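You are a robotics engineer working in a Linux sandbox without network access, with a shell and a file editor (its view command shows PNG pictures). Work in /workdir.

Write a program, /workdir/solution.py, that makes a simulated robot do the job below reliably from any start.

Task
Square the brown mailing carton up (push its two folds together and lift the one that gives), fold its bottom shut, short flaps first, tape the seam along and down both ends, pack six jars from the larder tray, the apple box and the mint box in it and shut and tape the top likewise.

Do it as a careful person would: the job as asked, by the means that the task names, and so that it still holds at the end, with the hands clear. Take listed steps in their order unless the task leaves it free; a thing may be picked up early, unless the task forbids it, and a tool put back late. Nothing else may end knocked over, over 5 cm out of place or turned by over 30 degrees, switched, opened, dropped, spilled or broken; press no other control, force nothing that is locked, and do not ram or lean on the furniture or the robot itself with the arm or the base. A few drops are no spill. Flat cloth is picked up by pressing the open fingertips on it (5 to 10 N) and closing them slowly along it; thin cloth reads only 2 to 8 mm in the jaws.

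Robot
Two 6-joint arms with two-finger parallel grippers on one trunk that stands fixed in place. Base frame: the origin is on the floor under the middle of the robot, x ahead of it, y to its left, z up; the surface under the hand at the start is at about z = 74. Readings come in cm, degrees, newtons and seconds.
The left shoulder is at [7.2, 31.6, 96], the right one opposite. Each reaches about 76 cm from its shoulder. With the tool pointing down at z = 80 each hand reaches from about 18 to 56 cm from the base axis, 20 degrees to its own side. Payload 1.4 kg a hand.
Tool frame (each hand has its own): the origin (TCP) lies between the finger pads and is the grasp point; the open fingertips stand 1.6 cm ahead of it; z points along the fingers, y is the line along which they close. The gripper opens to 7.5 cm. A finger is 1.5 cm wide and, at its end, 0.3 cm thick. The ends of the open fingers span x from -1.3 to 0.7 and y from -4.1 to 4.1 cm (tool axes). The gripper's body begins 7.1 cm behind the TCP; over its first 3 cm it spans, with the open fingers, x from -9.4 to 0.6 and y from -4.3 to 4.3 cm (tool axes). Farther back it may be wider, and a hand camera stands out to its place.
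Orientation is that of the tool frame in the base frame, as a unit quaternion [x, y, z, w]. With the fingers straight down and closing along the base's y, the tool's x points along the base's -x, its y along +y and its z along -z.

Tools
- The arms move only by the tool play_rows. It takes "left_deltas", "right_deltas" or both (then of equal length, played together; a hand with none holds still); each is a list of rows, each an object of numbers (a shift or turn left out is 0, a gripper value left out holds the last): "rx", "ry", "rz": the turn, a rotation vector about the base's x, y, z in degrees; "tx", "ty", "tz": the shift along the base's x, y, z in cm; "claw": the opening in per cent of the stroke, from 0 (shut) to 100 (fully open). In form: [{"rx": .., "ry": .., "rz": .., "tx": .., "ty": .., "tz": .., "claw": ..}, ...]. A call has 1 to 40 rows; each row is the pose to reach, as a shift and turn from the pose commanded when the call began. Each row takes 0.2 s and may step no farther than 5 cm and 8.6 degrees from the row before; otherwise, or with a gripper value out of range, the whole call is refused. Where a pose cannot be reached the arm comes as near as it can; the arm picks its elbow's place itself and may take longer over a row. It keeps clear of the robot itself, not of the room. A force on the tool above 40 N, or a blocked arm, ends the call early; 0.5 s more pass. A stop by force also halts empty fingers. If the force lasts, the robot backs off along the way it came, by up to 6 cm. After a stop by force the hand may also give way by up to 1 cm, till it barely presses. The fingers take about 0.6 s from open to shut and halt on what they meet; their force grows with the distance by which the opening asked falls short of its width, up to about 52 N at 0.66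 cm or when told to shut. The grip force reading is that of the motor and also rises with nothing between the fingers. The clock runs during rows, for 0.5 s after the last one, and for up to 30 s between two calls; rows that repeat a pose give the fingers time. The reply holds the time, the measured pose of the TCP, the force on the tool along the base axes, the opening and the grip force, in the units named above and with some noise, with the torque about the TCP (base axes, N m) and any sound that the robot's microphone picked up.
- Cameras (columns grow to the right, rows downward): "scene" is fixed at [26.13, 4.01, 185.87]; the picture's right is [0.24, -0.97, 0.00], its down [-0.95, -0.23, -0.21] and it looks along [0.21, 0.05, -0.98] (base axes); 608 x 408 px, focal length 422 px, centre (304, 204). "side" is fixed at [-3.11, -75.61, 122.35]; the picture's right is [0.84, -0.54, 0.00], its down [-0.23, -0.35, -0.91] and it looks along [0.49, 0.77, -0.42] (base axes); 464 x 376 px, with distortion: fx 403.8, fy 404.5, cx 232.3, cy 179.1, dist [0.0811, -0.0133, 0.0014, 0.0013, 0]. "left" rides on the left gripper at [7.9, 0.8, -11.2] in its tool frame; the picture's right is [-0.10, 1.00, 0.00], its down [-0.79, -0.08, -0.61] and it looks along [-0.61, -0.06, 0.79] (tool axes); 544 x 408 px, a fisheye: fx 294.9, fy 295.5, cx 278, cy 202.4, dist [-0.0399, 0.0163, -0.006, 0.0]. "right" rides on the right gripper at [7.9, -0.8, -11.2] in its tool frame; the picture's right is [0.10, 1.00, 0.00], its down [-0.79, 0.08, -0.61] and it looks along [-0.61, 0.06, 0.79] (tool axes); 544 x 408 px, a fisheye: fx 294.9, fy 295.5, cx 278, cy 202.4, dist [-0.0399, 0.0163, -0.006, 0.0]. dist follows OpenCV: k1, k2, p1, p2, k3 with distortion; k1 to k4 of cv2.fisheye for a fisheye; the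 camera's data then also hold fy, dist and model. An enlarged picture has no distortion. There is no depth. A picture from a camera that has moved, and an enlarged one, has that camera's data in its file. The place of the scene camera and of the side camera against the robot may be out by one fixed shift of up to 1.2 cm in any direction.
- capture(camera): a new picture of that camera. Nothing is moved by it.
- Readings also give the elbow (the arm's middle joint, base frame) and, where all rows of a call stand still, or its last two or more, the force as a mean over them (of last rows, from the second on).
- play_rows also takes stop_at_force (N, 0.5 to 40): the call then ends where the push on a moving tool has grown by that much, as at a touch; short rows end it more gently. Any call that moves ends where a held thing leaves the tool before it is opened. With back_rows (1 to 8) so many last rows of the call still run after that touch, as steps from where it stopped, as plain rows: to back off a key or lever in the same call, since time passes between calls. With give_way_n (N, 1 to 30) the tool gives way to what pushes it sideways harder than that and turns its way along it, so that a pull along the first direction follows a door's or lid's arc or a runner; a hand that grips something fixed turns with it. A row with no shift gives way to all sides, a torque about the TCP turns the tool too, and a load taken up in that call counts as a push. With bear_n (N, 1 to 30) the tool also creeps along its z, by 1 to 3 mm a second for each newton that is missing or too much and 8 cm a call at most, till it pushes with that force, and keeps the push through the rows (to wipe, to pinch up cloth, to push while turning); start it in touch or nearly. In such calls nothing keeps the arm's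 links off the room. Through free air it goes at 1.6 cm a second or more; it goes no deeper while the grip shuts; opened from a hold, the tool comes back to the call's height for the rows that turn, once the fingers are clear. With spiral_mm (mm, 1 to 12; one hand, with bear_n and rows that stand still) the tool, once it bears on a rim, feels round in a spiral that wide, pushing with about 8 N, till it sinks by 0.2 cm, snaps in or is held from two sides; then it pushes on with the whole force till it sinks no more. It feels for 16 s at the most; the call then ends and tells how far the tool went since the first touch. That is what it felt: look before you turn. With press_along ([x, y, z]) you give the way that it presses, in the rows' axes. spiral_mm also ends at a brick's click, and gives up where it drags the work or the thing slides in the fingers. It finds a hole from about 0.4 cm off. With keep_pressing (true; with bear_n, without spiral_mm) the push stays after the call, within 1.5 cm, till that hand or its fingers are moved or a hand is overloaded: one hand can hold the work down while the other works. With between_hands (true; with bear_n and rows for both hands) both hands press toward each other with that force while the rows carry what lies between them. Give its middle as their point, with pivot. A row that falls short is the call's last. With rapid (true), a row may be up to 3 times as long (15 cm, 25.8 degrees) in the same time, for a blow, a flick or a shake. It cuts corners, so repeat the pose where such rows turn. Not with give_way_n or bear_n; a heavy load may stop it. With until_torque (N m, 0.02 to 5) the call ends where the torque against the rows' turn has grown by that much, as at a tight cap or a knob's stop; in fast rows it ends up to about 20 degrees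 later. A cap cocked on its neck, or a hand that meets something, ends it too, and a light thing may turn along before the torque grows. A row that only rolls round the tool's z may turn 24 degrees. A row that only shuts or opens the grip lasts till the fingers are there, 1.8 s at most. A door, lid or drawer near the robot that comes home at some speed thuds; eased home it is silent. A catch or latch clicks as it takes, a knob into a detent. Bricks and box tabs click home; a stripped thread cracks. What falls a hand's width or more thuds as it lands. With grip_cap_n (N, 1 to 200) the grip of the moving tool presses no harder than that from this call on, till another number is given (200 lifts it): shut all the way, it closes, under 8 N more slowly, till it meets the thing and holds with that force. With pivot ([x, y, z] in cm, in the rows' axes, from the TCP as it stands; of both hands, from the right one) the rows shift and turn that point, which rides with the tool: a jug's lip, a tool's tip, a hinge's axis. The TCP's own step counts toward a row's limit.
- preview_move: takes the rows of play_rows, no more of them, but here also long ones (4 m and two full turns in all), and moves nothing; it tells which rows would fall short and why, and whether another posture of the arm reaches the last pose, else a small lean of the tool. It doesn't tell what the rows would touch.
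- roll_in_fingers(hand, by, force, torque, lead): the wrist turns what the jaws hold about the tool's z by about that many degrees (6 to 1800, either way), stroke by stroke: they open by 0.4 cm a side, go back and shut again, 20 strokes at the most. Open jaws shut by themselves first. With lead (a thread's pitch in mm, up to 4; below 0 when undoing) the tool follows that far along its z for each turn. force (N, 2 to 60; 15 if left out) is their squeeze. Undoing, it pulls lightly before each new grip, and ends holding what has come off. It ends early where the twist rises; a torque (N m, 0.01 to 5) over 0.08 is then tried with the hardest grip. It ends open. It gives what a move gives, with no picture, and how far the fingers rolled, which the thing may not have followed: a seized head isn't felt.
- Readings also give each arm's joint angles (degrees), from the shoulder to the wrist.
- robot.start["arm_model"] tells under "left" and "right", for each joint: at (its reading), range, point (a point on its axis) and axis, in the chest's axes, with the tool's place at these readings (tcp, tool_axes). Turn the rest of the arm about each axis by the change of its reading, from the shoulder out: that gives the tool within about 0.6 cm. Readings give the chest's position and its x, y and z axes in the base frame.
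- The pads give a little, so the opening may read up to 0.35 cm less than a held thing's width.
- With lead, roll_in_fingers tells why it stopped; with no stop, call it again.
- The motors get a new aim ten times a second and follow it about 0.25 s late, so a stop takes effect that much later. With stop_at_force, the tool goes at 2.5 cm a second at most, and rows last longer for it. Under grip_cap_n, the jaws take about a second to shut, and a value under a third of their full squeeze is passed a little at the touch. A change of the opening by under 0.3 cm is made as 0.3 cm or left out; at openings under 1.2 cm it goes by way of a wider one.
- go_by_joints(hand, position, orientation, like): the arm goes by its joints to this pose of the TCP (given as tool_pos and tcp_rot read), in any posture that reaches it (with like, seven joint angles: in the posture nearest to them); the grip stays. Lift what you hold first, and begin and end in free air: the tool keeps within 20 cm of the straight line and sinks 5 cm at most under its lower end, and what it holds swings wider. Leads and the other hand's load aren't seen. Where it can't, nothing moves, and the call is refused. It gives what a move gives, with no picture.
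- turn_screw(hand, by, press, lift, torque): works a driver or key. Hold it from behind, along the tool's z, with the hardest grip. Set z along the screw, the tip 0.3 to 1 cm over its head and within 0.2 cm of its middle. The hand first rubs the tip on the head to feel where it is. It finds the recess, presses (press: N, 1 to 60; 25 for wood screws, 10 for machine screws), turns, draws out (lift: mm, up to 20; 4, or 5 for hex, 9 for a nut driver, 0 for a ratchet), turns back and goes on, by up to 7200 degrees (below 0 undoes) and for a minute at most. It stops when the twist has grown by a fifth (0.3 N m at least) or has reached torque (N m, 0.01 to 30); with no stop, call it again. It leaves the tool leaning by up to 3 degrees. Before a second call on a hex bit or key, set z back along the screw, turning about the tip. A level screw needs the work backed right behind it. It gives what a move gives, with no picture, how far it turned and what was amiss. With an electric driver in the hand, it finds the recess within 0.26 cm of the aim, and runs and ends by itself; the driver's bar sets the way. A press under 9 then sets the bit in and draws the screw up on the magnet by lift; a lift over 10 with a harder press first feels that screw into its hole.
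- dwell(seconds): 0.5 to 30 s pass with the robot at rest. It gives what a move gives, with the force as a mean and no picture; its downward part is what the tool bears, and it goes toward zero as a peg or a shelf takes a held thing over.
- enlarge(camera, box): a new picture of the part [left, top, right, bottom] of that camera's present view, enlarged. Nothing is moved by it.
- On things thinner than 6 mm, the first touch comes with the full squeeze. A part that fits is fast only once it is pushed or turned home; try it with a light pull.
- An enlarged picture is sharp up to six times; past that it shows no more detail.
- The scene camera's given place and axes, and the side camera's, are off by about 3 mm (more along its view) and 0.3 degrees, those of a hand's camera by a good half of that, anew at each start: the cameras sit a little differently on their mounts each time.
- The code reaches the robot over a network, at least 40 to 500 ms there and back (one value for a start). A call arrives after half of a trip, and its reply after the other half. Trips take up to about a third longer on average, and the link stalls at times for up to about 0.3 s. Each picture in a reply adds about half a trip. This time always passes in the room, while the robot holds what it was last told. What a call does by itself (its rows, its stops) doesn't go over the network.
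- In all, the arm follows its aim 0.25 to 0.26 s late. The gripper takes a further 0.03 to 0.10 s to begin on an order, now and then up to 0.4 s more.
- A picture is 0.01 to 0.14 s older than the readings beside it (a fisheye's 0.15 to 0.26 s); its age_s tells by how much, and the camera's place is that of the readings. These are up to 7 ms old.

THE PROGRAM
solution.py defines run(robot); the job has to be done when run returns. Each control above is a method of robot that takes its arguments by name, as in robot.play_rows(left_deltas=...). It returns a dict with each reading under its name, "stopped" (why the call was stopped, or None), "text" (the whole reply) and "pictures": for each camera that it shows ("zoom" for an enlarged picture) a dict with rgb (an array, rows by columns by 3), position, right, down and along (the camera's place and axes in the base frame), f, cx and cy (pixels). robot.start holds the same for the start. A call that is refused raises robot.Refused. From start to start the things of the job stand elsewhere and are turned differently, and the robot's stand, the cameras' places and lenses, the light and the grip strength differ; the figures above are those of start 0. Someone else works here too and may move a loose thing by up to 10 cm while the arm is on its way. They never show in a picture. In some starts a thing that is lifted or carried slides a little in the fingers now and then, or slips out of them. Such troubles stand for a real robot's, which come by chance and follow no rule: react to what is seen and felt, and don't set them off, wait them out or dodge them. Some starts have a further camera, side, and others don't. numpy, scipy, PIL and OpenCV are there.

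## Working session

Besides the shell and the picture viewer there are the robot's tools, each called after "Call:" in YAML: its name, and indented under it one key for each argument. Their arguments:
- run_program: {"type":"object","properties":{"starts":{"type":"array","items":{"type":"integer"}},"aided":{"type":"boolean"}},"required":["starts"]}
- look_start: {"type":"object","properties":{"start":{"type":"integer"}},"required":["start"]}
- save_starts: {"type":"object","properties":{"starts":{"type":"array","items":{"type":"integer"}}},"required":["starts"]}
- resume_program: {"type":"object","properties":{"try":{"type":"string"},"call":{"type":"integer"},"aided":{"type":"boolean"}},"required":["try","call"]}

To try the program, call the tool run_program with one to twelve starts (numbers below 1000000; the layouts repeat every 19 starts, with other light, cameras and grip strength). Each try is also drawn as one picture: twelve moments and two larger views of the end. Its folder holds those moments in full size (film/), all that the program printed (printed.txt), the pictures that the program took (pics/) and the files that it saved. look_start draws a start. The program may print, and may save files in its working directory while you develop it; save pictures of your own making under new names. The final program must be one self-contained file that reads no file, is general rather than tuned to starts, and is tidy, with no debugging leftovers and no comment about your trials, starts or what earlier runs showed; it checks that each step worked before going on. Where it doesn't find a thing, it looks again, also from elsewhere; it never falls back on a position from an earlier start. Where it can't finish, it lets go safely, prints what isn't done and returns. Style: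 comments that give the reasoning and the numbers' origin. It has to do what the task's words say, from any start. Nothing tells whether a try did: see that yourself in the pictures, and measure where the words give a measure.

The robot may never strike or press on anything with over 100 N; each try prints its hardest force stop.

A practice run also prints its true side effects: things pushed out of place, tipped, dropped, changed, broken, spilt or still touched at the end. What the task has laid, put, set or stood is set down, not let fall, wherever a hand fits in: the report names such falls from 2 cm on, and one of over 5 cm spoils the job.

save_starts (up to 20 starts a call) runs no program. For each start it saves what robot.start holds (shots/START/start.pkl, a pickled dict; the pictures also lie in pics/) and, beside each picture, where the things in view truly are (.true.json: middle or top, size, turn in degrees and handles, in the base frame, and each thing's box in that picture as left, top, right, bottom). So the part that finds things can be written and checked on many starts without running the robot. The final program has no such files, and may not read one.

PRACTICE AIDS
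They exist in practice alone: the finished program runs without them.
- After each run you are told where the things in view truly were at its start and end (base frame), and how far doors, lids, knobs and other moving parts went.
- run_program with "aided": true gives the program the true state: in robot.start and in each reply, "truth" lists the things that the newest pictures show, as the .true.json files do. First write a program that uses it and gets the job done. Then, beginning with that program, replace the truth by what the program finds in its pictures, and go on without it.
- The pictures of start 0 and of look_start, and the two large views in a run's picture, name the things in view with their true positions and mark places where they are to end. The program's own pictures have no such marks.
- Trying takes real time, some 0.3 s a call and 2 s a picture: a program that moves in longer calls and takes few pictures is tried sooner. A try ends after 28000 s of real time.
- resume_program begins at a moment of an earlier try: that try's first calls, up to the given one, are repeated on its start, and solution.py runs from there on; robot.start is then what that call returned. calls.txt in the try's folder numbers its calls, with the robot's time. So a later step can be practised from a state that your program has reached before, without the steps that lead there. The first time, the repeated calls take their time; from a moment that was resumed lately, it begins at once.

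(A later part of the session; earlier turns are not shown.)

```bash
cd /workdir && cat src/f_plan.py src/g_strip.py src/h_bench.py
```

```text
# ------------------------------------------------------------------ planning

def best(candidates, margins, enough=2.0):
    """The first candidate with enough margin everywhere, or else the one whose least margin is greatest; and that margin."""
    found, most = None, -np.inf
    for candidate in candidates:
        least = np.inf
        for margin in margins(candidate):
            least = min(least, margin)
            if least <= most:
                break
        else:
            found, most = candidate, least
            if most >= enough:
                break
    return found, most


def places(xs, ys, yaws, near):
    """Poses on a grid at the height of a given one, the nearest to it first."""
    poses = [(x, y, yaw) for x in xs for y in ys for yaw in yaws]
    poses.sort(key=lambda p: math.hypot(p[0] - near.p[0], p[1] - near.p[1], wrap(p[2] - heading(near.R[:, 0])) / 4))
    return (place(*p, near.p[2]) for p in poses)


class Work:
    """The room that a stage of the job takes, in the carton's frame: holds (side, pose, claw), loose shapes, and the
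    points that need the bench under them."""

    def __init__(self, holds, shapes, feet):
        self.holds, self.shapes, self.feet = holds, shapes, feet

    def at(self, frame):
        return Work([(s, frame @ p, c) for s, p, c in self.holds], [placed(frame, b) for b in self.shapes], frame(self.feet))


def squaring_work():
    holds = [("left", left_stop(1.2), 0), ("right", right_lift(2, 1.2), 100)] + [("right", right_lift(a), 100) for a in (50, 90)]
    holds += [("right", right_straddle(a), 100) for a in (92, 132)] + [(s, drag(s), 0) for s in SIDES]
    wall = lattice((-FLAT_WIDE / 2, -WIDE, 0), (FLAT_WIDE / 2, 0, 0))
    shapes = [lattice((-FLAT_WIDE / 2, -FLAT_LONG / 2, 0.5), (FLAT_WIDE / 2, FLAT_LONG / 2, 0.5)),
              placed(Pose((0, FLAT_LONG / 2, 0), rot(EX, -135)), wall)]
    return Work(holds, shapes, brick((-6, -FLAT_LONG / 2, 0), (6, FLAT_LONG / 2, 0)))


def raising_work(carton, goal, slant):
    path = raising(carton, goal, slant)
    poses = [path[0].shifted(-5 * path[0].R[:, 2]), *path[::2], goal @ flap_hold(carton.height, slant, 0)]
    return Work([("left", p, 60) for p in poses], [], [])


def sealing_work(height):
    guns = [gun_at(height, *p) for p in ((-16, -5, -10), (-10, 1.7, 0), (8, 1.2, 25), (12.55, -5, 50), (12.55, -5, 26))]
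    holds = [("right", short_fold(f, height, a), 0) for f in (NEAR, FAR) for a in (0, 45, 105)]
    holds += [("left", fork(f, height, a)[0], 60) for f in (FIRST, SECOND) for a in (0, 52, 90)]
    holds += [("right", bar(height, 0), 0), ("right", bar(height, 6), 0), ("right", pin(height), 0)]
    holds += [("right", g @ TAPE_GRIP, 30) for g in guns]
    if height == ON_FLAPS:
        holds += pinch_holds(Pose(PINCH))
    else:
        for k, slot in enumerate(SLOTS):
            hold = slot_pose(slot, JAR_HEIGHT if k < 6 else BOX[2]) @ top_grip(0, slot.lean)
            holds += [("left" if k < 6 else "right", hold.shifted(rise * EZ), 75) for rise in (0, 6)]
    body = lattice((-11.4, -7.9, 0), (11.4, 7.9, height + FLAP), 2.5)
    return Work(holds, [body] + [placed(g, Gun.balls) for g in guns], brick((-7, -3.5, 0), (7, 3.5, 0)) * (1.25 if height == ON_FLAPS else 1))


def pinch_holds(axis):
    raised = Pose((*axis.p[:2], PINCH_CLEAR))
    return [(s, p, 0) for s in SIDES for p in (pinch(s, axis), pinch(s, raised), beside_pinch(s, axis))]


def laying_work():
    """In the frame of the spot over which the carton is laid down."""
    return Work(pinch_holds(Pose((0, 0, PINCH_LYING))), [lattice((-11.4, -9, 0), (11.4, 15, 18), 2.5)], brick((-8, -6, 0), (8, 3, 0)))


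# -------------------------------------------------------------------- taping

GUN_START = (-19, -2, -15)


class Strip:
    """One strip of tape: up the far end, along the seam and down the near end, where tilting the gun back cuts it.

    The tape takes from 3 N on, and is heard coming off the roll. A push would make the roller jump at the corners,
    so it is lifted round them.
    """
    END = HALF_LONG + CARD / 2 + ROLLER_RADIUS

    def __init__(self, rig, carton):
        self.rig, self.frame, self.height = rig, carton.pose, carton.height
        self.stop, self.fix, self.harder = (*GUN_START, 0, 0), np.zeros(3), 1.0
        rig.right.contact, rig.right.held, rig.heard = TAPE_GRIP.inv()(ROLLER), placed(TAPE_GRIP.inv(), Gun.balls), ""

    def miss(self):
        """From the roller to where it should be."""
        arm = self.rig.right
        return vec(self.stop[0], 0, self.stop[1] + self.height + 0.25) - self.frame.inv()(arm.at(arm.contact))

    def go(self, *stops, step=0.8):
        """Each stop: the roller's x and height over the lid, the gun's pitch, and the push along x and z. Tells what was heard."""
        rows, before = [], len(self.rig.heard)
        for goal in stops:
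            change = np.abs(np.subtract(goal, self.stop))
            n = math.ceil(max(math.hypot(*change[:2]) / step, change[2] / 4, change[3:].max() / 2, 0.1))
            for x, z, pitch, along, up in np.linspace(self.stop, goal, n + 1)[1:]:
                gun = self.frame @ gun_at(self.height, x, z, pitch).shifted(self.fix)
                rows.append((gun @ TAPE_GRIP, 0, self.harder * self.frame.R @ vec(along, 0, up)))
            self.stop = goal
        self.rig.play(dict(right=rows + rows[-1:]))
        Bench.note(self, "roller", self.stop[:2], self.miss())
        return self.rig.heard[before:]

    def settle(self, keep):
        """Friction leaves the roller, 18 cm from the fingers, up to a centimetre off: aim that much further."""
        for _ in range(3):
            if np.abs(self.miss()).max() < 0.45:
                break
            self.fix += 0.8 * self.miss()
            self.go(self.stop)
        self.fix *= keep

    def lay(self, *stops):
        """Rolls on under pressure; where no tape comes off, goes over it again harder. Tells whether the strip goes on."""
        back = self.stop
        for _ in range(3):
            heard = self.go(*stops)
            if "snap" in self.rig.heard or np.abs(self.miss()).max() > 2:
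                break
            if "rip" in heard:
                return True
            self.harder += 0.2
            self.go(back)
        return False

    def begin(self):
        end = self.END
        self.go((-end - 1, -5, -10, 0, 0), step=1.5)
        self.settle(EY)
        if not self.lay((-end, -5, -10, 6.5, 0), (-end, -4.4, -9, 6.5, 0.7)):
            return False
        self.go((-end, -0.9, -3, 6.5, 0.7))
        self.go((-12.7, -0.7, -3, 0.5, 0), (-12.7, 1, -1, 0.5, 0), (-11.8, 1.7, 0, 0, 0), (-10.2, 1.7, 0, 0, 0))
        self.settle(EX + EY)
        self.go((-10.2, 1.2, 0, 0, -8))
        self.fix[0] = 0
        return self.lay((-3, 1.2, 5, 0.5, -8))

    def end(self):
        end = self.END
        if not (self.lay((4, 1.2, 12, 0.5, -8)) and self.lay((8, 1.2, 25, 0.5, -8), (10.1, 1.2, 36, 0.3, -7.5))):
            return False
        # On the lid the roller reads 0.35 cm low; any more or less is an error of height that holds for the corner too.
        self.frame = self.frame.shifted(np.clip(0.35 - self.miss()[2], -0.7, 0.7) * EZ)
        self.go(*[(*stop, 0, 0) for stop in ROUND_CORNER])
        self.settle(EY + EZ)
        self.harder = 1.0
        self.go((end, -1.3, 50, -6, 0))
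        self.fix[2] = 0
        if not self.lay((end, -3.4, 52, -6, -0.5)):
            return False
        # The blade meets the tape at a pitch of 35 to 45 degrees.
        return any("snap" in self.go((end, -5.1, pitch, -5.5, 0)) for pitch in (53, 44, 36, 28))

    def let_up(self):
        """Takes the roller off the carton, wherever the strip has ended."""
        x, z, pitch = self.stop[:3]
        if z < 0:
            self.go((math.copysign(13.2, x), z, pitch, 0, 0), (math.copysign(16, x), z, min(pitch, 30), 0, 0))
        else:
            self.go((x, z + 0.5, pitch, 0, 0), (x, z + 6, min(pitch, 30), 0, 0))

    def leave(self):
        self.go((self.stop[0], 6, self.stop[2], 0, 0), (-6, 8, 0, 0, 0), step=2)


# ------------------------------------------------------------ handling things

PARK = {s: Pose((14, 56 * hand_sign(s), 98), down(60 * hand_sign(s))) for s in SIDES}
READY = {s: Pose((27, 42 * hand_sign(s), 100), down(20 * hand_sign(s), 15)) for s in SIDES}
BOXES = {"apple box": "red", "mint box": "green"}


def change(a, b):
    """How far two poses are apart; 8 degrees count as 1 cm."""
    distance, angle = a.gap(b)
    return distance + angle / 8


class Bench:
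    """What stands on the bench, and the handling of single things."""

    def __init__(self, robot):
        self.rig = Rig(robot)
        self.things = self.rig.obstacles
        self.in_hand = {}

    @property
    def carton(self):
        return self.things["carton"]

    def loose(self, kind=Thing):
        return [t for t in self.things.values() if isinstance(t, kind)]

    # ---- looking

    def map(self):
        bench = map_bench(self.rig)
        middle = bench.seen & (np.abs(bench.points[..., 1]) < 45) & (np.abs(bench.points[..., 0] - 55) < 20)
        bench.wood = self.rig.wood["scene"] = wood_tint(bench.rgb[middle])
        return bench

    def survey(self):
        rig = self.rig
        rig.move(**PARK, step=4.5, turn=8.2)
        bench = self.map()
        inside = np.abs(find_flat_carton(bench).inv()(bench.points))
        calibrate(rig, bench, bench.seen & ((inside[..., 0] > FLAT_WIDE / 2 + 3) | (inside[..., 1] > FLAT_LONG / 2 + 3)))
        self.corner = vec(*find_bench_edges(bench))
        # The instruction card stands at the back of the bench, 52 cm or more behind its edge.
        self.things["card"] = Block(Pose((self.corner[0] + 57, 0, TABLE)), (10, 200, 70))
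        rig.move(**PARK, step=4.5, turn=8.2)
        self.take_stock(self.map())

    def support(self, points):
        """How far these points are inside the bench's front edge and right end."""
        return np.min(np.atleast_2d(points)[:, :2] - self.corner)

    def on_bench(self, point):
        """The things of the job stand within 50 cm of the bench's edge and 112 cm of its right end."""
        return self.support(point) > 0 and np.all(point[:2] < self.corner + (50, 112))

    def take_stock(self, bench):
        """Finds the things of the job on a map of the bench."""
        def find(things, floor=TABLE, others=()):
            fits = things[0].rests[0].sightings(bench, vec(*self.corner + (25, 56), TABLE), 56, floor, others)
            poses = [pose for _, pose in fits if self.on_bench(pose.p)]
            if len(poses) < len(things):
                raise Failed("cannot find the " + things[-1].name)
            for thing, pose in zip(things, poses):
                self.things[thing.name], thing.pose = thing, pose
            return things

        self.things["carton"] = tube(find_flat_carton(bench), FLAT)
        gun = find([Gun("tape gun")])
        places_ = [jar.centre for jar in find([Jar("jar %d" % k) for k in range(1, 7)], TABLE + TRAY_FLOOR, gun)]
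        low, high = np.min(places_, 0)[:2], np.max(places_, 0)[:2]
        self.things["tray"] = Block(Pose((*(low + high) / 2, TABLE + 0.7)), (*high - low + 10, 1.4))
        for name, colour in BOXES.items():
            find([Box(name, colour)], TABLE, gun)

    def in_carton(self, point):
        carton = self.carton
        inside = np.all(np.abs(carton.pose.inv()(point)[:2]) < (HALF_LONG, HALF_WIDE))
        return inside and carton.height == ON_BOTTOM and not carton.lying

    def in_tray(self, point):
        """How far a point is inside the tray's rim."""
        tray = self.things["tray"]
        return np.min((tray.half - np.abs(tray.pose.inv()(point)))[:2])

    def floor_under(self, point):
        return TABLE + (FLOOR if self.in_carton(point) else TRAY_FLOOR * (self.in_tray(point) > 0))

    def search(self, thing, view, near, half):
        """Where a view shows a thing within half cm of a place, not counting the others: None if it doesn't."""
        others = [t for t in self.loose() if t is not thing]
        hidden = [t for t in others if thing.fallen or not isinstance(t, type(thing))]
        floor, fits = self.floor_under(near), []
        for rest in thing.rests if thing.fallen else [thing.rest]:
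            for score, pose in rest.sightings(view, near, half, floor, hidden):
                centre = pose(thing.middle)
                if self.support(centre) > 0 and all(np.linalg.norm(centre - t.centre) > 3 for t in others):
                    # Of the poses that look the same, the one nearest to the last; and on the surface that is there.
                    turn = rotvec(thing.pose.R @ pose.R.T)[2] * (rest is thing.rest)
                    pose = pose.turned(EZ, rest.period * round(turn / rest.period) if rest.period else turn, centre)
                    sight = centre - view.pose.p
                    fits.append((score, pose.shifted(sight / sight[2] * (self.floor_under(centre) - floor))))
        self.note("fits", thing.name, [(round(s, 2), p(thing.middle).round(1).tolist()) for s, p in fits[:6]])
        return max(fits, key=lambda f: f[0] if thing.fallen else -change(f[1], thing.pose), default=(0, None))[1]

    def clear_view(self, poses):
        for side, arm in self.rig.arms.items():
            if not arm.push.any():
                self.rig.travel(side, poses[side])

    def refind(self, thing, side=None):
        """Looks where a thing is now, and tells how far it has moved: from the hand over it, else from above with the
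        hands out of the way, and at last all over the bench, in whatever way it may lie."""
        rig = self.rig
        found = self.search(thing, rig.look(side), thing.centre, 7) if side else None
        if found is None and not thing.fallen:
            self.clear_view(READY)
            found = self.search(thing, rig.close_up(thing.centre, 26), thing.centre, 20)
        if found is None:
            thing.fallen = True
            self.clear_view(PARK)
            found = self.search(thing, self.map(), vec(*self.corner + (25, 56), TABLE), 56)
        if found is None:
            raise Failed("cannot find the " + thing.name)
        moved, thing.pose = change(thing.pose, found), found
        return moved

    # ---- room

    def margins(self, work, ignore=()):
        """One by one: the support, the room to the joint limits (4 degrees count as 1 cm), and the distance to other things."""
        if len(work.feet):
            yield self.support(work.feet)
        for side, pose, _ in work.holds:
            yield self.rig.arms[side].room(pose) / 4
        others = [thing for name, thing in self.things.items() if name not in ignore]
        for balls in itertools.chain(work.shapes, (arm_and_hand(*hold) for hold in work.holds)):
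            yield min(thing.distance(balls) for thing in others)

    def opening(self, thing, grip, pose):
        """The claw for going round a thing; there is little room in the carton."""
        return claw_for(thing.jaws(grip) + (1.2 if self.in_carton(pose(thing.middle)) else 3))

    def reach(self, side, thing, grip, pose=None):
        """The margins for taking a thing by a grip, or for setting it down so at another place."""
        pose = pose or thing.pose
        hold, claw = pose @ grip, self.opening(thing, grip, pose)
        hand = placed(hold, hand_shape(round(STROKE * claw / 100, 1)))
        yield 5 * (np.min(hand[:, 2] - hand[:, 3]) - TABLE)       # half a centimetre over the bench is ample
        yield from self.margins(Work([(side, hold.shifted(rise * EZ), claw) for rise in (0, thing.lift)], [], []), (thing.name, "tray", "bench"))

    def handiest(self, side, thing, grips, pose=None):
        """The first of these grips that is handy, or else the best one; and its margin."""
        return best(grips, lambda g: self.reach(side, thing, g, pose), 1.0)

    def free_places(self, thing, rests, count=40):
        """Poses in which a thing would have room on the bench or on the tray, the nearest first."""
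        others = [t for name, t in self.things.items() if name not in (thing.name, "tray", "bench")]
        radius = np.linalg.norm(thing.balls[:, :3] - thing.middle, axis=1).max()
        near = Pose((min(thing.centre[0], 42), thing.centre[1], TABLE))
        points = (p.p for p in places(np.arange(20, 61, 3), np.arange(-60, 61, 3), [0], near))
        points = (p for p in points if self.support(p) > 5 and abs(self.in_tray(p)) > 3.2 and not self.in_carton(p)
                  and min(t.distance(np.array([[*p + 3 * EZ, min(radius, 6)]])) for t in others) > 1.5)
        for point in itertools.islice(points, count):
            for rest, yaw in itertools.product(rests, range(0, 360, 30)):
                pose = place(*point[:2], yaw, self.floor_under(point)) @ rest.pose
                if min(t.distance(thing.shape(pose)) for t in others) > 1.5:
                    yield pose

    # ---- taking and putting

    def take(self, side, thing, grips):
        """Lifts a thing by the first grip that is handy, and tells which that was; None if there is none."""
        rig, arm, misses = self.rig, self.rig.arms[side], 0
        for _ in range(6):
            rest, (grip, margin) = thing.rest, self.handiest(side, thing, grips)
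            if margin < 0.4:
                return None
            claw = self.opening(thing, grip, thing.pose)
            rig.travel(side, (thing.pose @ grip).shifted(HOVER * EZ), claw)
            if self.refind(thing, side) > 1.2:
                if thing.rest is not rest:
                    return None
                continue
            hold = thing.pose @ grip
            rig.move(**{side: [hold.shifted(3.5 * EZ)]}, step=2)
            if not rig.move(**{side: hold}, step=1, hold=1, stop_at_force=18):
                rig.move(**{side: hold}, claw=0, hold=2, grip_cap_n=thing.squeeze)
                if abs(arm.gap - thing.jaws(grip)) < 0.6:
                    thing.home, thing.fallen = thing.home or thing.pose, False
                    self.in_hand[side] = self.things.pop(thing.name), grip
                    arm.carry(thing.carried(grip), grip.inv()(thing.middle), thing.weight, arm.gap)
                    rig.move(**{side: hold.shifted(thing.lift * EZ)}, step=2)
                    return grip
            rig.move(**{side: arm.aim}, claw=claw, hold=1, grip_cap_n=200)
            rig.move(**{side: hold.shifted(HOVER * EZ)}, step=2)
            thing.fallen, misses = True, misses + 1
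            if misses == 2:
                break
        raise Failed("cannot get hold of the " + thing.name)

    def lower(self, side, hold):
        """Sinks a held thing to just over its place; tells whether it got there, or nearly so if it hangs lower than it did."""
        touched = self.rig.move(**{side: hold.shifted(0.8 * EZ)}, step=1.5, stop_at_force=14)
        return not touched or self.rig.arms[side].at.p[2] - hold.p[2] < self.in_hand[side][0].lift / 4

    def let_go(self, side, pose, opening=2.0):
        """Stands the held thing down from just over its place, opens the fingers and lifts them off it."""
        rig, arm = self.rig, self.rig.arms[side]
        thing, grip = self.in_hand.pop(side)
        hold = pose @ grip
        arm.carry()
        self.things[thing.name], thing.pose = thing, pose
        # Heights are known to 0.35 cm; the arm yields by that much at about 6 N.
        hold = Pose((*hold.p[:2], max(hold.p[2] - 0.3, arm.aim.p[2] - (0.2 if arm.adrift else 1.1))), hold.R)
        rig.move(**{side: hold}, step=0.5, hold=1)
        rig.move(**{side: arm.aim}, claw=claw_for(thing.jaws(grip) + opening), hold=2, grip_cap_n=200)
        rig.move(**{side: hold.shifted(3 * EZ)}, step=2)

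    def put(self, side, pose):
        thing, grip = self.in_hand[side]
        hold, self.rig.arms[side].held = pose @ grip, thing.carried(grip)
        self.rig.travel(side, hold.shifted(thing.lift * EZ))
        if not self.lower(side, hold):
            raise Failed("something is in the way of the " + thing.name)
        self.let_go(side, pose)
        self.rig.move(**{side: hold.shifted(HOVER * EZ)})

    def shift(self, thing, goals):
        """Moves a thing to one of these poses and tells so; or else to a place where it can be gripped anew to get there."""
        def usable(pose, holds):
            return (h for h in holds if all(m > 0.5 for m in self.reach(h[0], thing, h[1], pose)))

        def best_move(poses):
            return best(((pose, hold) for pose in poses for hold in now), lambda m: itertools.chain(
                self.reach(m[1][0], thing, m[1][1], m[0]), self.reach(m[1][0], thing, m[1][1])), 1.2)

        holds = [(side, grip) for side in SIDES for grip in thing.grips()]
        now = list(usable(thing.pose, holds))
        move, margin = best_move(goals)
        direct = margin > 0.5
        if now and not direct:
            last = list({h: 0 for goal in goals[::1 + len(goals) // 12] for h in usable(goal, holds)})
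            move, margin = best_move(p for p in self.free_places(thing, thing.rests[:2]) if any(usable(p, last)))
        self.note("shift", thing.name, len(now), direct, margin, move and (move[1][0], move[0](thing.middle).round(1), move[0].R[2].round(1)))
        if margin <= 0.5:
            raise Failed("the %s is out of reach" % thing.name)
        pose, (side, grip) = move
        other = SIDES[side == "left"]
        if not self.rig.arms[other].push.any():
            self.rig.travel(other, READY[other])
        if self.take(side, thing, [grip]) is None:
            return False
        self.put(side, pose)
        return direct

    def bring(self, thing, goal):
        if change(thing.pose, goal) > 2 and not any(self.shift(thing, [goal]) for _ in range(4)):
            raise Failed("the %s cannot be brought to its place" % thing.name)

    def fetch(self, side, thing, grips):
        """Lifts a thing by one of these grips; if it lies on its side or too far off, it is first set down anew."""
        for _ in range(4):
            grip = thing.rest is thing.rests[0] and self.take(side, thing, grips)
            if grip:
                return grip
            goals = (p for p in self.free_places(thing, thing.rests[:1]) if self.handiest(side, thing, grips, p)[1] > 0.9)
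            self.shift(thing, list(itertools.islice(goals, 200)))
        raise Failed("the %s is out of reach" % thing.name)

    def withdraw(self, side):
        """Frees a hand and takes it clear. What it still holds is set down; what it has lost is noted as fallen."""
        rig, arm = self.rig, self.rig.arms[side]
        arm.contact = TIP
        if side in self.in_hand and not arm.lost_load():
            thing, grip = self.in_hand[side]
            thing.pose = arm.at @ grip.inv()
            rig.move(**{side: arm.aim.shifted(2 * EZ)}, push=0, step=1)
            pose, margin = best(self.free_places(thing, thing.rests), lambda p: self.reach(side, thing, grip, p), 1.2)
            self.put(side, pose if margin > 0.4 else thing.home)
        elif side in self.in_hand:
            thing, grip = self.in_hand.pop(side)
            self.things[thing.name], thing.fallen = thing, True
            thing.pose = place(*(arm.at @ grip.inv()).p[:2], 0) @ thing.rests[0].pose
        pinching = arm.gap > 0.15 and arm.claw < 1
        arm.carry()
        if pinching or arm.adrift or arm.push.any():
            rig.move(**{side: arm.aim}, claw=claw_for(arm.gap + 1.2) if pinching else None, push=0, rows=3, grip_cap_n=200)
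            rig.move(**{side: eased(side, arm.aim.shifted(2.5 * EZ), room=2)}, step=1)
        rig.travel(side, READY[side])
```

```bash
cd /workdir && sed -n 1,330p src/i_job.py
```

```text
# ------------------------------------------------------------------- the job

class Job(Bench):
    def __init__(self, robot):
        Bench.__init__(self, robot)
        self.packed = {}      # each packed thing's pose in the carton's frame
        self.parking = None
        # Should the present step be broken off: other ways in which the carton may then be, and the flap that was in work.
        self.maybe, self.in_work = [], []

    # ---- planning

    def plan(self):
        """Chooses where the carton is squared, taped and packed, and where the gun waits meanwhile."""
        gun = self.things["tape gun"]
        gone = ("carton", "bench", gun.name)
        squaring, bottom, laying, top = squaring_work(), sealing_work(ON_FLAPS), laying_work(), sealing_work(ON_BOTTOM)

        def sealing_place(work, height, near):
            def margins(frame):
                if height == ON_BOTTOM:     # the packed carton has to leave the gun's own place free
                    yield gun.distance(placed(frame, work.shapes[0]))
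                yield from self.margins(work.at(frame), gone)
                yield self.corner_hold(frame, height, gone)[1]
            return best(places(np.arange(34, 49), np.arange(-14, 9), range(110, 139, 4), near), margins)

        self.standing, a = sealing_place(bottom, ON_FLAPS, place(42, -7, 126))
        self.upright, b = sealing_place(top, ON_BOTTOM, place(40, -2, 122))

        def lane_margins(flat):
            yield from self.margins(squaring.at(flat), gone)
            yield self.slant_for(tube(flat, 90), self.standing, gone)[1]

        def spot_margins(spot):
            yield from self.margins(laying.at(spot), gone)
            yield self.slant_for(laid_down(spot), self.upright, gone)[1]

        self.lane, c = best(places(np.arange(40, 53, 1.5), np.arange(-24, 9, 1.5), range(-15, 16, 5), self.flat), lane_margins)
        self.spot, d = best(places(np.arange(38, 53, 2), np.arange(-14, 5, 2), range(100, 126, 5), place(42, -6, 115)), spot_margins)
        works = [squaring.at(self.lane), bottom.at(self.standing), laying.at(self.spot), top.at(self.upright)]
        balls = np.vstack([b for w in works for b in w.shapes[:2] + [arm_and_hand(*hold) for hold in w.holds]])
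        taken = Balls(balls[balls[:, 2] - balls[:, 3] < TABLE + 9])
        grip, _ = self.handiest("right", gun, gun.grips())

        def parking_margins(pose):
            yield self.support(pose(np.array([HUB, ROLLER, (-1, 0, 0)]))) - 1
            for g in (TAPE_GRIP, grip):
                yield from self.reach("right", gun, g, pose)
            yield from self.margins(Work([], [gun.shape(pose)], []), ("bench", gun.name))
            yield taken.distance(gun.shape(pose))

        self.parking, e = best(places(np.arange(16, 55, 2), np.arange(-66, -10, 2), range(-180, 180, 10),
                                      place(35, -46, 60, TABLE + GUN_Z)), parking_margins)
        self.note("margins", a, b, c, d, e)
        if min(a, b, c, d, e) < -0.5:
            raise Failed("there is no room on the bench to work in")

    def slant_for(self, carton, goal, ignore=("carton", "bench")):
        """The slant at which the left hand can best raise the carton, and its margin."""
        return best(SLANTS, lambda s: self.margins(raising_work(carton, goal, s), ignore))

    def corner_hold(self, frame, height, ignore=("carton", "bench")):
        """The left hand's hold that keeps farthest from the gun on its way round the near end, and its margin."""
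        guns = [frame @ gun_at(height, *s) for s in ((8, 1.2, 25), *ROUND_CORNER, (12.55, -5, 50), (12.55, -5, 36))]
        swept = Balls(np.vstack([b for g in guns for b in (
            placed(g, Gun.balls), placed(g @ TAPE_GRIP, hand_shape(2.2)), arm_shape("right", g @ TAPE_GRIP))]))

        def margins(hold):
            yield swept.distance(arm_shape("left", hold)) - 1.8     # the handle's end sways by that much
            yield swept.distance(placed(hold, hand_shape(0.0))) - 0.5
            yield from self.margins(Work([("left", hold, 0)], [], []), ignore)

        return best([frame @ hold for hold in corner_holds(height)], margins)

    # ---- keeping track of the carton

    def see_carton(self, others=(), flaps=(), skews=()):
        """Fits the carton, or one of the other ways in which it may be, to a new picture; tells how far it has moved."""
        rig, before = self.rig, self.carton.pose
        # A carton that a hand presses on cannot have gone far.
        held = any(arm.push.any() for arm in rig.arms.values())
        for guesses in ([self.carton, *others], []):
            view = rig.close_up(self.carton.middle, 24)
            edges = EdgeMap(view, silhouette(view, np.vstack([arm.shape(arm.at) for arm in rig.arms.values()]), 0.5))
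            fit = max((fit_carton(edges, guess, *((4, 12.5) if held else (12, 25)), flaps, skews)
                       for guess in guesses or [self.carton]), key=lambda f: f.score)
            self.note("fit", view, fit)
            if fit.share < 0.03:
                if held:
                    break
                raise Failed("cannot make out the carton")
            off_middle = np.linalg.norm(fit.carton.middle - self.carton.middle)
            self.things["carton"] = fit.carton
            if off_middle < 5:
                break
        for name, pose in self.packed.items():
            self.things[name].pose = self.carton.pose @ pose
        return change(before, self.carton.pose)

    def hover(self, claw, **poses):
        """Brings the hands to poses in the carton's frame, following the carton if it is moved meanwhile."""
        for _ in range(4):
            for side, pose in poses.items():
                self.rig.travel(side, self.carton.pose @ pose, claw[side] if isinstance(claw, dict) else claw)
            if self.see_carton() < 2:
                return
        raise Failed("the carton does not keep still")

    # ---- squaring

    @property
    def flat(self):
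        """The frame of the carton as it lies flat, or lay before its walls were raised."""
        return self.carton.pose @ tube(Pose(), 90 + self.carton.skew).pose.inv()

    def hover_flat(self, claw, **poses):
        shift = self.carton.pose.inv() @ self.flat
        self.hover(claw, **{side: shift @ pose for side, pose in poses.items()})

    def slide(self):
        """Drags the flat carton under the fingertips to where there is room at both folds."""
        rig = self.rig
        for arm in rig.arms.values():
            arm.contact = TIP
        for _ in range(4):
            distance, angle = self.flat.gap(self.lane)
            if distance < 1.3 and angle < 3.5:
                return
            self.hover_flat(0, **{s: drag(s, 3) for s in SIDES})
            rig.move(**{s: self.flat @ drag(s, 0.8) for s in SIDES}, step=1)
            rise = rig.feel({s: self.flat @ drag(s) for s in SIDES})
            before = self.carton
            start, goal = ({s: frame @ drag(s, rise.get(s, -0.5)) for s in SIDES} for frame in (self.flat, self.lane))
            # Pressed with 3 N, the carton and the joints' friction take some 4 N a hand to move.
            pull = {s: 4 * unit(goal[s].p - start[s].p) * min(1, start[s].gap(goal[s])[0] / 2) - 3 * EZ for s in SIDES}
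            rig.move(**start, push=-3 * EZ, rows=2)
            rig.move(**goal, push=pull, step=1.2, turn=3)
            rig.move(**goal, push=-3 * EZ)
            rig.move(**{s: p.shifted(4 * EZ) for s, p in goal.items()}, push=0)
            self.things["carton"] = tube(self.lane, FLAT)
            self.see_carton([before])
        if self.flat.gap(self.lane)[0] > 3:
            raise Failed("the flat carton cannot be slid clear")

    def raise_walls(self):
        """Pushes the folds together and lifts the right one, whose short wall lies underneath and so can swing up.
        Tells by how much the right hand felt the bench to be higher than thought."""
        rig, left, right, begin = self.rig, self.rig.left, self.rig.right, 90 + self.carton.skew
        rise = dict(left=0, right=0)

        def hands(angle, apart=0.0, up=0.0):
            return dict(left=self.flat @ left_stop(apart, rise["left"] + up), right=self.flat @ right_lift(angle, apart, rise["right"] + up))

        def press(angle, force, **how):
            poses = hands(angle)
            way = unit(poses["left"](LEFT_STOP) - poses["right"](RIGHT_LIFT))
            rig.move(**poses, push=dict(left=-force * way, right=force * way), rows=3, **how)
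            return np.linalg.norm(left.at(LEFT_STOP) - right.at(RIGHT_LIFT))

        for force in (13, 18, 24):
            if begin < 12:
                self.slide()
            left.contact, right.contact = LEFT_STOP, RIGHT_LIFT
            self.hover_flat(dict(left=0, right=100), left=left_stop(1.2, 3.5), right=right_lift(begin, 1.2, 3.5))
            rig.move(**hands(begin, 1.2, 0.6), step=1.5)
            if begin >= 12:
                break
            touch = hands(FLAT, 1.2)
            rise.update(rig.feel(dict(left=touch["left"], right=touch["right"].shifted(-0.75 * EZ))))
            rig.move(**hands(FLAT, 1.2), push=0)
            rig.move(**hands(FLAT), step=0.4)
            span = press(FLAT, 6, step=0.5, hold=1)
            press(10, 6, step=0.5)
            press(10, force, step=0.5, hold=1)
            press(16, force - 2, step=0.8)
            # At 28 degrees the folds are 1.1 cm nearer to each other; a carton that only tilts keeps its length.
            shrunk = span - press(28, force - 5, step=0.8)
            self.note("shrunk", rise, span, shrunk)
            if shrunk > 0.6:
                break
            press(FLAT, 3, step=0.8)
            rig.move(**hands(FLAT, 1.2), push=0)
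            rig.move(**hands(FLAT, 1.2, 3.5))
            rise.update(left=0, right=0)
            self.see_carton()
        else:
            raise Failed("the carton's folds do not give")
        for angle, force in ((max(begin, 38), 6), (max(begin, 50), 4), (max(begin, 70), 3), (90, 2)):
            press(angle, force, step=0.8)
        self.things["carton"] = tube(self.flat, 90)
        self.see_carton()
        return rise["right"]

    def square(self):
        rig = self.rig
        if self.carton.skew > -12:
            return
        self.maybe = [tube(self.lane, angle) for angle in (FLAT, 45, 90)]
        rise = self.raise_walls()

        # The creases spring back by some 43 degrees, so the walls are folded that far past square and held a while.
        def astride(angle, **how):
            return self.flat @ right_straddle(angle, **how).shifted(rise * EZ)

        axes = self.flat.R
        rig.move(right=[astride(90, lean=29, drop=1.0), astride(92)], step=0.8, turn=4)
        rig.move(right=astride(92), push=axes @ vec(0, 2, -7), rows=3)
        rig.move(left=rig.left.aim.shifted(axes @ vec(0, 3, 3)), push=0)
        rig.travel("left", READY["left"])
        rig.move(right=[astride(a) for a in np.arange(96, 133, 4)], push=axes @ vec(0, 1, -6), step=1)
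        rig.call("dwell", seconds=8)
        rig.move(right=[astride(115)] + [astride(a).shifted(axes @ vec(0, -1, 1)) for a in (100, 85)], push=0, step=0.8)
        rig.move(right=rig.right.aim.shifted(axes @ vec(-3, -4, 4)))
        rig.travel("right", READY["right"])
        self.see_carton(self.maybe[:2], skews=range(-60, 31, 2))
        if self.carton.skew <= -12:
            raise Failed("the carton does not stay square")

    def stand(self, goal):
        """Takes the lying carton by the upper one of the flaps that face the robot and stands it up, these flaps on top.
        A standing one is moved by the same flap."""
        rig, arm, height = self.rig, self.rig.left, self.carton.height

        def there():
            return not self.carton.lying and change(self.carton.pose, goal) < 5

        if there():
            return
        arm.contact = TIP
        slant, _ = self.slant_for(self.carton, goal)
        hold = flap_hold(height, slant, 18 * self.carton.lying)
        self.hover(100, left=hold.shifted(-5 * hold.R[:, 2]))
        before, grip = self.carton, self.carton.pose @ hold
        path = raising(before, goal, slant)
        self.maybe = [before, before.changed(goal), before.changed(tip_at(
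            vec(*goal.p[:2], TABLE + HALF_WIDE + CARD / 2), goal.R @ rot(EX, -90), vec(0, 0, height - DEEP / 2)))]
        rig.move(left=grip, step=1.5)
        rig.move(left=grip, claw=0, hold=4, grip_cap_n=20)
        if not 0.1 < arm.gap < 1:
            raise Failed("cannot get hold of the carton's flap")
        arm.carry(jaws=arm.gap)
        rig.move(left=path, step=1.5, turn=5)
        end = goal @ flap_hold(height, slant, 0)
        rig.move(left=end, step=0.5, turn=3)
        arm.carry()
        self.things["carton"] = before.changed(goal)
        rig.move(left=end, claw=50, hold=2, grip_cap_n=200)
        rig.move(left=end.shifted(-5 * end.R[:, 2]))
        rig.travel("left", READY["left"])
        self.see_carton(self.maybe[::2], skews=range(-8, 9, 2) if height == ON_FLAPS else ())
        if not there():
            raise Failed("the carton does not stand where it should")

    # ---- folding

    def fold_short(self, flap):
        """Folds a short flap past level, after which it rests at about 60 degrees."""
        rig, height, out = self.rig, self.carton.height, FACING[flap]
        rig.right.contact = vec(-2, 0, 0)
        for _ in range(3):
            begin = max(self.carton.angles[flap], 0)
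            if begin > 40:
                return
            self.in_work = [flap]
            self.hover(0, right=short_fold(flap, height, begin).shifted(2.5 * EZ))
            frame = self.carton.pose
            rig.move(right=frame @ short_fold(flap, height, begin).shifted(0.6 * EZ))
            rows = [(frame @ short_fold(flap, height, a), 0,
                     -frame.R @ (np.interp(a, [0, 30, 90], [1.5, 3.2, 4]) * EZ + np.interp(a, [0, 30, 90], [0.5, 0.9, 0]) * out))
                    for a in np.linspace(begin, 105, 19)]
            rig.play(dict(right=rows + rows[-1:] * 8))
            back = [short_fold(flap, height, a) for a in (85, 65)] + [short_fold(flap, height, 60).shifted(4.5 * EZ)]
            rig.move(right=[frame @ p for p in back], push=0, step=1.5)
            self.carton.angles[flap] = 60
            self.see_carton(flaps=[flap])
        if self.carton.angles[flap] <= 40:
            raise Failed("a short flap does not fold")

    def fork_rows(self, flap, angles):
        """The left hand's rows for a long flap. The jaws only follow changes of 0.3 cm or more."""
        rows, gap = [], STROKE * self.rig.left.claw / 100
        for angle in angles:
            pose, wanted = fork(flap, self.carton.height, angle)
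            rows.append((self.carton.pose @ pose, claw_for(gap), -np.interp(angle, [10, 25, 50, 65], [6, 5.1, 5.1, 6]) * EZ))
            gap = wanted if abs(wanted - gap) > 0.33 else gap
        return rows + [(rows[-1][0], claw_for(gap), rows[-1][2])] * 2

    def start_long(self, flap):
        """Sets the left hand astride a long flap and folds it a little over half way."""
        rig, arm, height = self.rig, self.rig.left, self.carton.height
        self.in_work = [flap]
        wide, opening = fork(flap, height, 0, 4.5 - fork(flap, height, 0)[1])
        self.hover(claw_for(opening), left=wide.shifted(5.6 * EZ))
        rig.move(left=self.carton.pose @ wide.shifted(0.7 * EZ), step=1.2)
        pose, opening = fork(flap, height, 0)
        outer = np.sign(FACING[flap] @ pose.R[:, 1])
        arm.contact = vec(0.5, 1.5 * outer, 0)
        rig.move(left=self.carton.pose @ pose, claw=claw_for(opening), push=-4 * EZ, rows=3, hold=1)
        arm.contact = vec(0.5, outer, 0.5)
        rig.play(dict(left=self.fork_rows(flap, np.linspace(0, 52, 12))))
        self.carton.angles[flap] = 52
        self.see_carton(flaps=[flap])
        if self.carton.angles[flap] < 25:
            raise Failed("a long flap does not fold")

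    def fold_first(self):
        """A long flap jams on a short one that is not level, so the right hand bars both till the first lies over them."""
        rig, height = self.rig, self.carton.height
        rig.right.contact = vec(-5, 0, -1.55)
        rig.move(right=self.carton.pose @ bar(height, 5.5), claw=0)
        rig.move(right=self.carton.pose @ bar(height, -0.5), push=-5 * EZ, step=0.8)
        self.carton.angles[:2] = 95, 95
        self.start_long(FIRST)
        rises = (-0.5, -0.5, 0.5, 3, 5.5, 6, 6, 6, 6, 6, 6)
        rig.play(dict(left=self.fork_rows(FIRST, (52, 55, 57, 58, 62, 68, 75, 82, 90)),
                      right=[(self.carton.pose @ bar(height, r), 0, -5 * EZ * (r < 0)) for r in rises]))

    def fold(self):
        """Shuts the four flaps, the short ones first, and leaves the left hand holding the long ones down."""
        rig, left, right, height = self.rig, self.rig.left, self.rig.right, self.carton.height
        if min(self.carton.angles[FIRST:]) > 36:
            return self.press_long()
        above_pin = Pose((-3, 0, height + 8), down(-90, 24))
        if self.carton.angles[FIRST] > 36:
            self.start_long(FIRST)
            rig.play(dict(left=self.fork_rows(FIRST, np.linspace(52, 90, 9))))
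            rig.travel("right", self.carton.pose @ above_pin, 0)
        else:
```

```bash
cd /workdir && sed -n 331,600p src/i_job.py
```

```text
            self.fold_short(FAR)
            self.fold_short(NEAR)
            self.hover(0, right=bar(height, 5.5))
            self.fold_first()
            rig.move(right=self.carton.pose @ above_pin)
        self.carton.angles[:3] = 90, 90, 90
        self.see_carton()

        # Pinning that flap with 14 N also holds the carton against the push on the second.
        right.contact = TIP_EDGE
        rig.move(right=self.carton.pose @ pin(height).shifted(1.5 * EZ), step=2)
        rig.move(right=self.carton.pose @ pin(height), push=-14 * EZ, step=0.5)
        self.check_level(right, "first")
        rig.move(left=left.aim.shifted(self.carton.pose.R @ vec(1, 0, 2.5)), push=0, step=1)
        rig.move(left=left.aim.shifted(self.carton.pose.R @ vec(9, 0, 4)))
        self.start_long(SECOND)
        rig.play(dict(left=self.fork_rows(SECOND, np.linspace(52, 90, 9))))
        left.contact = TIP_EDGE
        rig.move(left=left.aim, push=-20 * EZ, rows=3)
        rig.move(right=self.carton.pose @ pin(height).shifted(4 * EZ), push=0, step=1.2)
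        self.carton.angles[SECOND] = 90
        right.contact = TIP
        self.check_level(left, "second")

    def check_level(self, arm, which):
        """A hand that presses a flap shut has to end at the height of the lid."""
        self.note("level", which, arm.at(arm.contact)[2] - arm.aim(arm.contact)[2])
        if arm.at(arm.contact)[2] - arm.aim(arm.contact)[2] > 1.5:
            raise Failed("the %s long flap does not shut" % which)

    def press_long(self):
        """Both long flaps, which rest about half shut, are pressed level by the left hand's two fingertips."""
        rig, height = self.rig, self.carton.height
        pose, gap = fork(SECOND, height, 90, 1.5)
        rig.left.contact = TIP_EDGE
        self.hover(claw_for(gap), left=pose.shifted(7.5 * EZ))
        rig.move(left=self.carton.pose @ pose, push=-7 * EZ, step=0.8)
        rig.move(left=rig.left.aim, push=-20 * EZ, rows=3)
        self.carton.angles = [90] * 4
        self.check_level(rig.left, "second")

    # ---- taping

    def fetch_gun(self, gun):
        """Brings the gun to the carton's far end, hanging as it should."""
        for _ in range(3):
            if self.take("right", gun, [TAPE_GRIP]) is None:
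                raise Failed("the tape gun is out of reach")
            self.hover(0, right=gun_at(self.carton.height, *GUN_START) @ TAPE_GRIP)
            meant = self.rig.right.at @ TAPE_GRIP.inv()
            found, score = find_held_gun(self.rig.look("right"), meant)
            self.note("held gun", score, (meant.inv() @ found)(ROLLER) - ROLLER)
            if score > 0.05 and np.linalg.norm(found(ROLLER) - meant(ROLLER)) < 1.5:
                return
            self.put("right", self.parking)
        raise Failed("the tape gun keeps sliding in the fingers")

    def lay_strip(self):
        """One strip, with the left hand on the shut flaps and the gun in the right."""
        rig = self.rig
        strip = Strip(rig, self.carton)
        whole = strip.begin()
        if whole:
            # The tape now holds the flaps; the left hand makes way and holds the carton by its corner.
            corner, _ = self.corner_hold(self.carton.pose, self.carton.height)
            rig.move(left=rig.left.aim.shifted(2.5 * EZ), push=0, step=1)
            rig.move(left=corner.shifted(2 * EZ), claw=0)
            rig.move(left=corner, step=0.7)
            rig.move(left=corner, push=-15 * EZ, rows=3)
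            whole = strip.end()
        self.note("strip", whole, strip.harder)
        self.carton.taped = whole
        strip.let_up()
        rig.move(left=rig.left.aim.shifted(2.5 * EZ), push=0, step=1)
        rig.move(left=rig.left.aim.shifted(4 * EZ - 3 * rig.left.aim.R[:, 2]), step=1.5)
        rig.travel("left", READY["left"])
        strip.leave()
        rig.right.contact = rig.left.contact = TIP

    def tape(self):
        gun = self.things["tape gun"]
        if not self.carton.taped:
            if not self.rig.left.push.any():
                if self.handiest("right", gun, [TAPE_GRIP])[1] < 0.8:
                    self.bring(gun, self.parking)
                self.fold()
            self.fetch_gun(gun)
            self.lay_strip()
            self.put("right", self.parking)
        self.bring(gun, self.parking)
        self.see_carton([self.carton.released()])
        if not self.carton.taped:
            raise Failed("the tape does not hold the flaps from end to end")

    # ---- turning over

    def lay_down(self):
        """A fingertip on each end wall, to one side of the carton's weight: lifted, it swings onto its side by itself."""
        rig = self.rig
        for side in SIDES:
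            rig.arms[side].contact = PINCH_TIPS[side]
        self.hover(0, **{s: beside_pinch(s, Pose(PINCH)) for s in SIDES})
        self.maybe = [self.carton, laid_down(self.spot), Carton(self.spot @ Pose((0, -10, 0)), ON_BOTTOM)]

        def hands(*axes, apart=0.0):
            return {s: [pinch(s, axis, apart) for axis in axes] for s in SIDES}

        def squeeze(axis):
            return {s: -7 * hand_sign(s) * axis.R[:, 0] for s in SIDES}

        first = self.carton.pose @ Pose(PINCH)
        rig.move(**hands(first, apart=1.5))
        rig.move(**hands(first), step=0.6)
        rig.move(**hands(first), push=squeeze(first), rows=4, hold=1)
        rig.move(**hands(first.shifted((PINCH_CLEAR - PINCH[2]) * EZ)), step=1)
        # If it hangs short of level, the flaps' edge lands first: the hands go forward as they sink, so that it need not slide.
        high, *sinking, last = (self.spot @ Pose((0, y, z)) for y, z in ((3, PINCH_CLEAR), (3, 15.5), (-1, 12.8), (0, PINCH_LYING - 0.2)))
        rig.move(**hands(high), push=squeeze(high), step=1.2, turn=3, hold=3)
        rig.move(**hands(*sinking, last), step=0.8)
        rig.move(**hands(last, apart=0.3), push=0, rows=3)
        rig.move(**hands(last, apart=2))
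        rig.move(**{s: beside_pinch(s, last) for s in SIDES})
        self.things["carton"] = laid_down(self.spot)
        for side in SIDES:
            rig.arms[side].contact = TIP
            rig.travel(side, READY[side])
        self.see_carton(self.maybe[::2])

    def turn_over(self):
        if self.carton.height == ON_FLAPS:
            self.lay_down()
        if self.carton.height == ON_FLAPS:
            raise Failed("the carton does not turn over")
        self.stand(self.upright)

    # ---- packing

    def pack(self, side, names, slot):
        """Packs one of the named things: one that has been begun with, else the nearest that is handy."""
        rig, arm = self.rig, self.rig.arms[side]
        choice = sorted((self.things[n] for n in names if n not in self.packed), key=lambda t: (t.home is None, t.centre[0]))
        thing, tall = choice[0], choice[0].tall
        grips = [top_grip(yaw, slot.lean) for yaw in (sorted(range(-180, 180, 15), key=abs) if isinstance(thing, Jar) else (0, 180))]
        if thing.home is None:
            thing = next((t for t in choice if self.handiest(side, t, grips)[1] > 0.8), thing)
        other = SIDES[side == "left"]
        rig.travel(other, READY[other])
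        grip = self.fetch(side, thing, grips)
        hold = slot_pose(slot, tall) @ top_grip(0, slot.lean)
        self.see_carton()
        # The way in: half way to the middle and 1.5 cm over the flaps' edges, tilted if the arm needs it; then over its place.
        over = self.carton.pose @ hold.shifted(vec(-slot.x / 2, -slot.y / 2, ON_BOTTOM + HINGE_TO_EDGE + 1.5 - FLOOR))
        entry = eased(side, over, over(0, 0, tall))
        rig.travel(side, entry)
        # Should it land on a rim, it is tried a little to the middle, to the empty end, and to either side.
        for shift in ((0, 0), -0.6 * unit((slot.x, slot.y)), (-0.7, 0), (-0.3, 0.7), (-0.3, -0.7), (0.6, 0)):
            frame = self.carton.pose
            way_down = frame @ hold.shifted(vec(slot.dx + shift[0], slot.dy + shift[1], 0))
            above = way_down.shifted(7.8 * EZ)
            above = eased(side, above, above(0, 0, tall), 3)
            rig.move(**{side: above}, step=2, turn=5, hold=1)
            if arm.adrift:
                arm.catch_up()
            if self.lower(side, way_down):
                break
            self.note("blocked", frame.inv()(arm.at.p) - hold.p)
            rig.move(**{side: arm.aim.shifted(1.5 * EZ)})
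            self.see_carton()
        else:
            raise Failed("the %s does not go into the carton" % thing.name)
        hold = frame @ hold
        rig.move(**{side: Pose((*hold.p[:2], arm.aim.p[2]), hold.R)}, step=0.7)
        self.let_go(side, hold @ grip.inv(), 0.5)
        rig.move(**{side: [above, entry]}, step=2.5)
        found = self.search(thing, rig.look(side), thing.centre, 5)
        self.note("packed", thing.name, found and frame.inv()(found.p) - frame.inv()(thing.pose.p))
        self.packed[thing.name] = frame.inv() @ thing.pose

    def close_top(self):
        for name in self.packed:
            del self.things[name]
        self.packed = {}
        self.fold()

    def return_gun(self):
        gun = self.things["tape gun"]
        self.bring(gun, gun.home)
        self.clear_view(READY)
        self.refind(gun)
        if change(gun.pose, gun.home) > 3.5:
            raise Failed("the tape gun is not back in its place")

    # ---- the whole

    def steps(self):
        jars = ["jar %d" % k for k in range(1, 7)]
        return [("look the bench over", self.survey), ("find room to work in", self.plan),
                ("move the tape gun aside", lambda: self.bring(self.things["tape gun"], self.parking)),
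                ("square the carton up", self.square), ("stand it bottom up", lambda: self.stand(self.standing)),
                ("fold the bottom shut", self.fold), ("tape the bottom", self.tape), ("turn the carton over", self.turn_over),
                *[("pack jar %d" % (k + 1), functools.partial(self.pack, "left", jars, SLOTS[k])) for k in range(6)],
                *[("pack the " + name, functools.partial(self.pack, "right", [name], slot)) for name, slot in zip(BOXES, SLOTS[6:])],
                ("fold the top shut", self.close_top), ("tape the top", self.tape), ("put the tape gun back", self.return_gun)]

    def recover(self):
        """Takes both hands clear and looks how things stand."""
        for side in reversed(SIDES):
            self.withdraw(side)
        if self.parking is None:
            return
        if not self.carton.taped:
            self.things["carton"] = self.carton.released()
        unsquared = self.carton.lying and self.carton.height == ON_FLAPS
        self.see_carton(self.maybe, self.in_work, range(-88, 31, 4) if unsquared else ())
        for thing in self.loose():
            if thing.fallen:
                self.refind(thing)

    def persist(self, step, tries=5):
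        """Does a step. Each one starts from how things stand, so after a mishap it is simply begun again."""
        for attempt in range(tries):
            try:
                if attempt:
                    self.recover()
                step()
                self.maybe, self.in_work = [], []
                return
            except Failed as mishap:
                self.note("MISHAP", mishap)
                if attempt == tries - 1:
                    raise

    def give_up(self):
        """Lets go of everything, and puts the gun back if that can still be done."""
        with contextlib.suppress(Failed):
            self.persist(self.recover, 1)
        gun = self.things.get("tape gun")
        if gun and gun.home:
            with contextlib.suppress(Failed):
                self.persist(self.return_gun, 2)
        for side in SIDES:
            with contextlib.suppress(Failed):
                self.withdraw(side)


def run(robot):
    job = Job(robot)
    steps = job.steps()
    for k, (name, step) in enumerate(steps):
        try:
            job.persist(step)
        except Failed as reason:
            job.give_up()
            print("Not done: %s (%s)." % (", ".join(name for name, _ in steps[k:]), reason))
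            return
    print("Done: the carton is packed and taped.")
```

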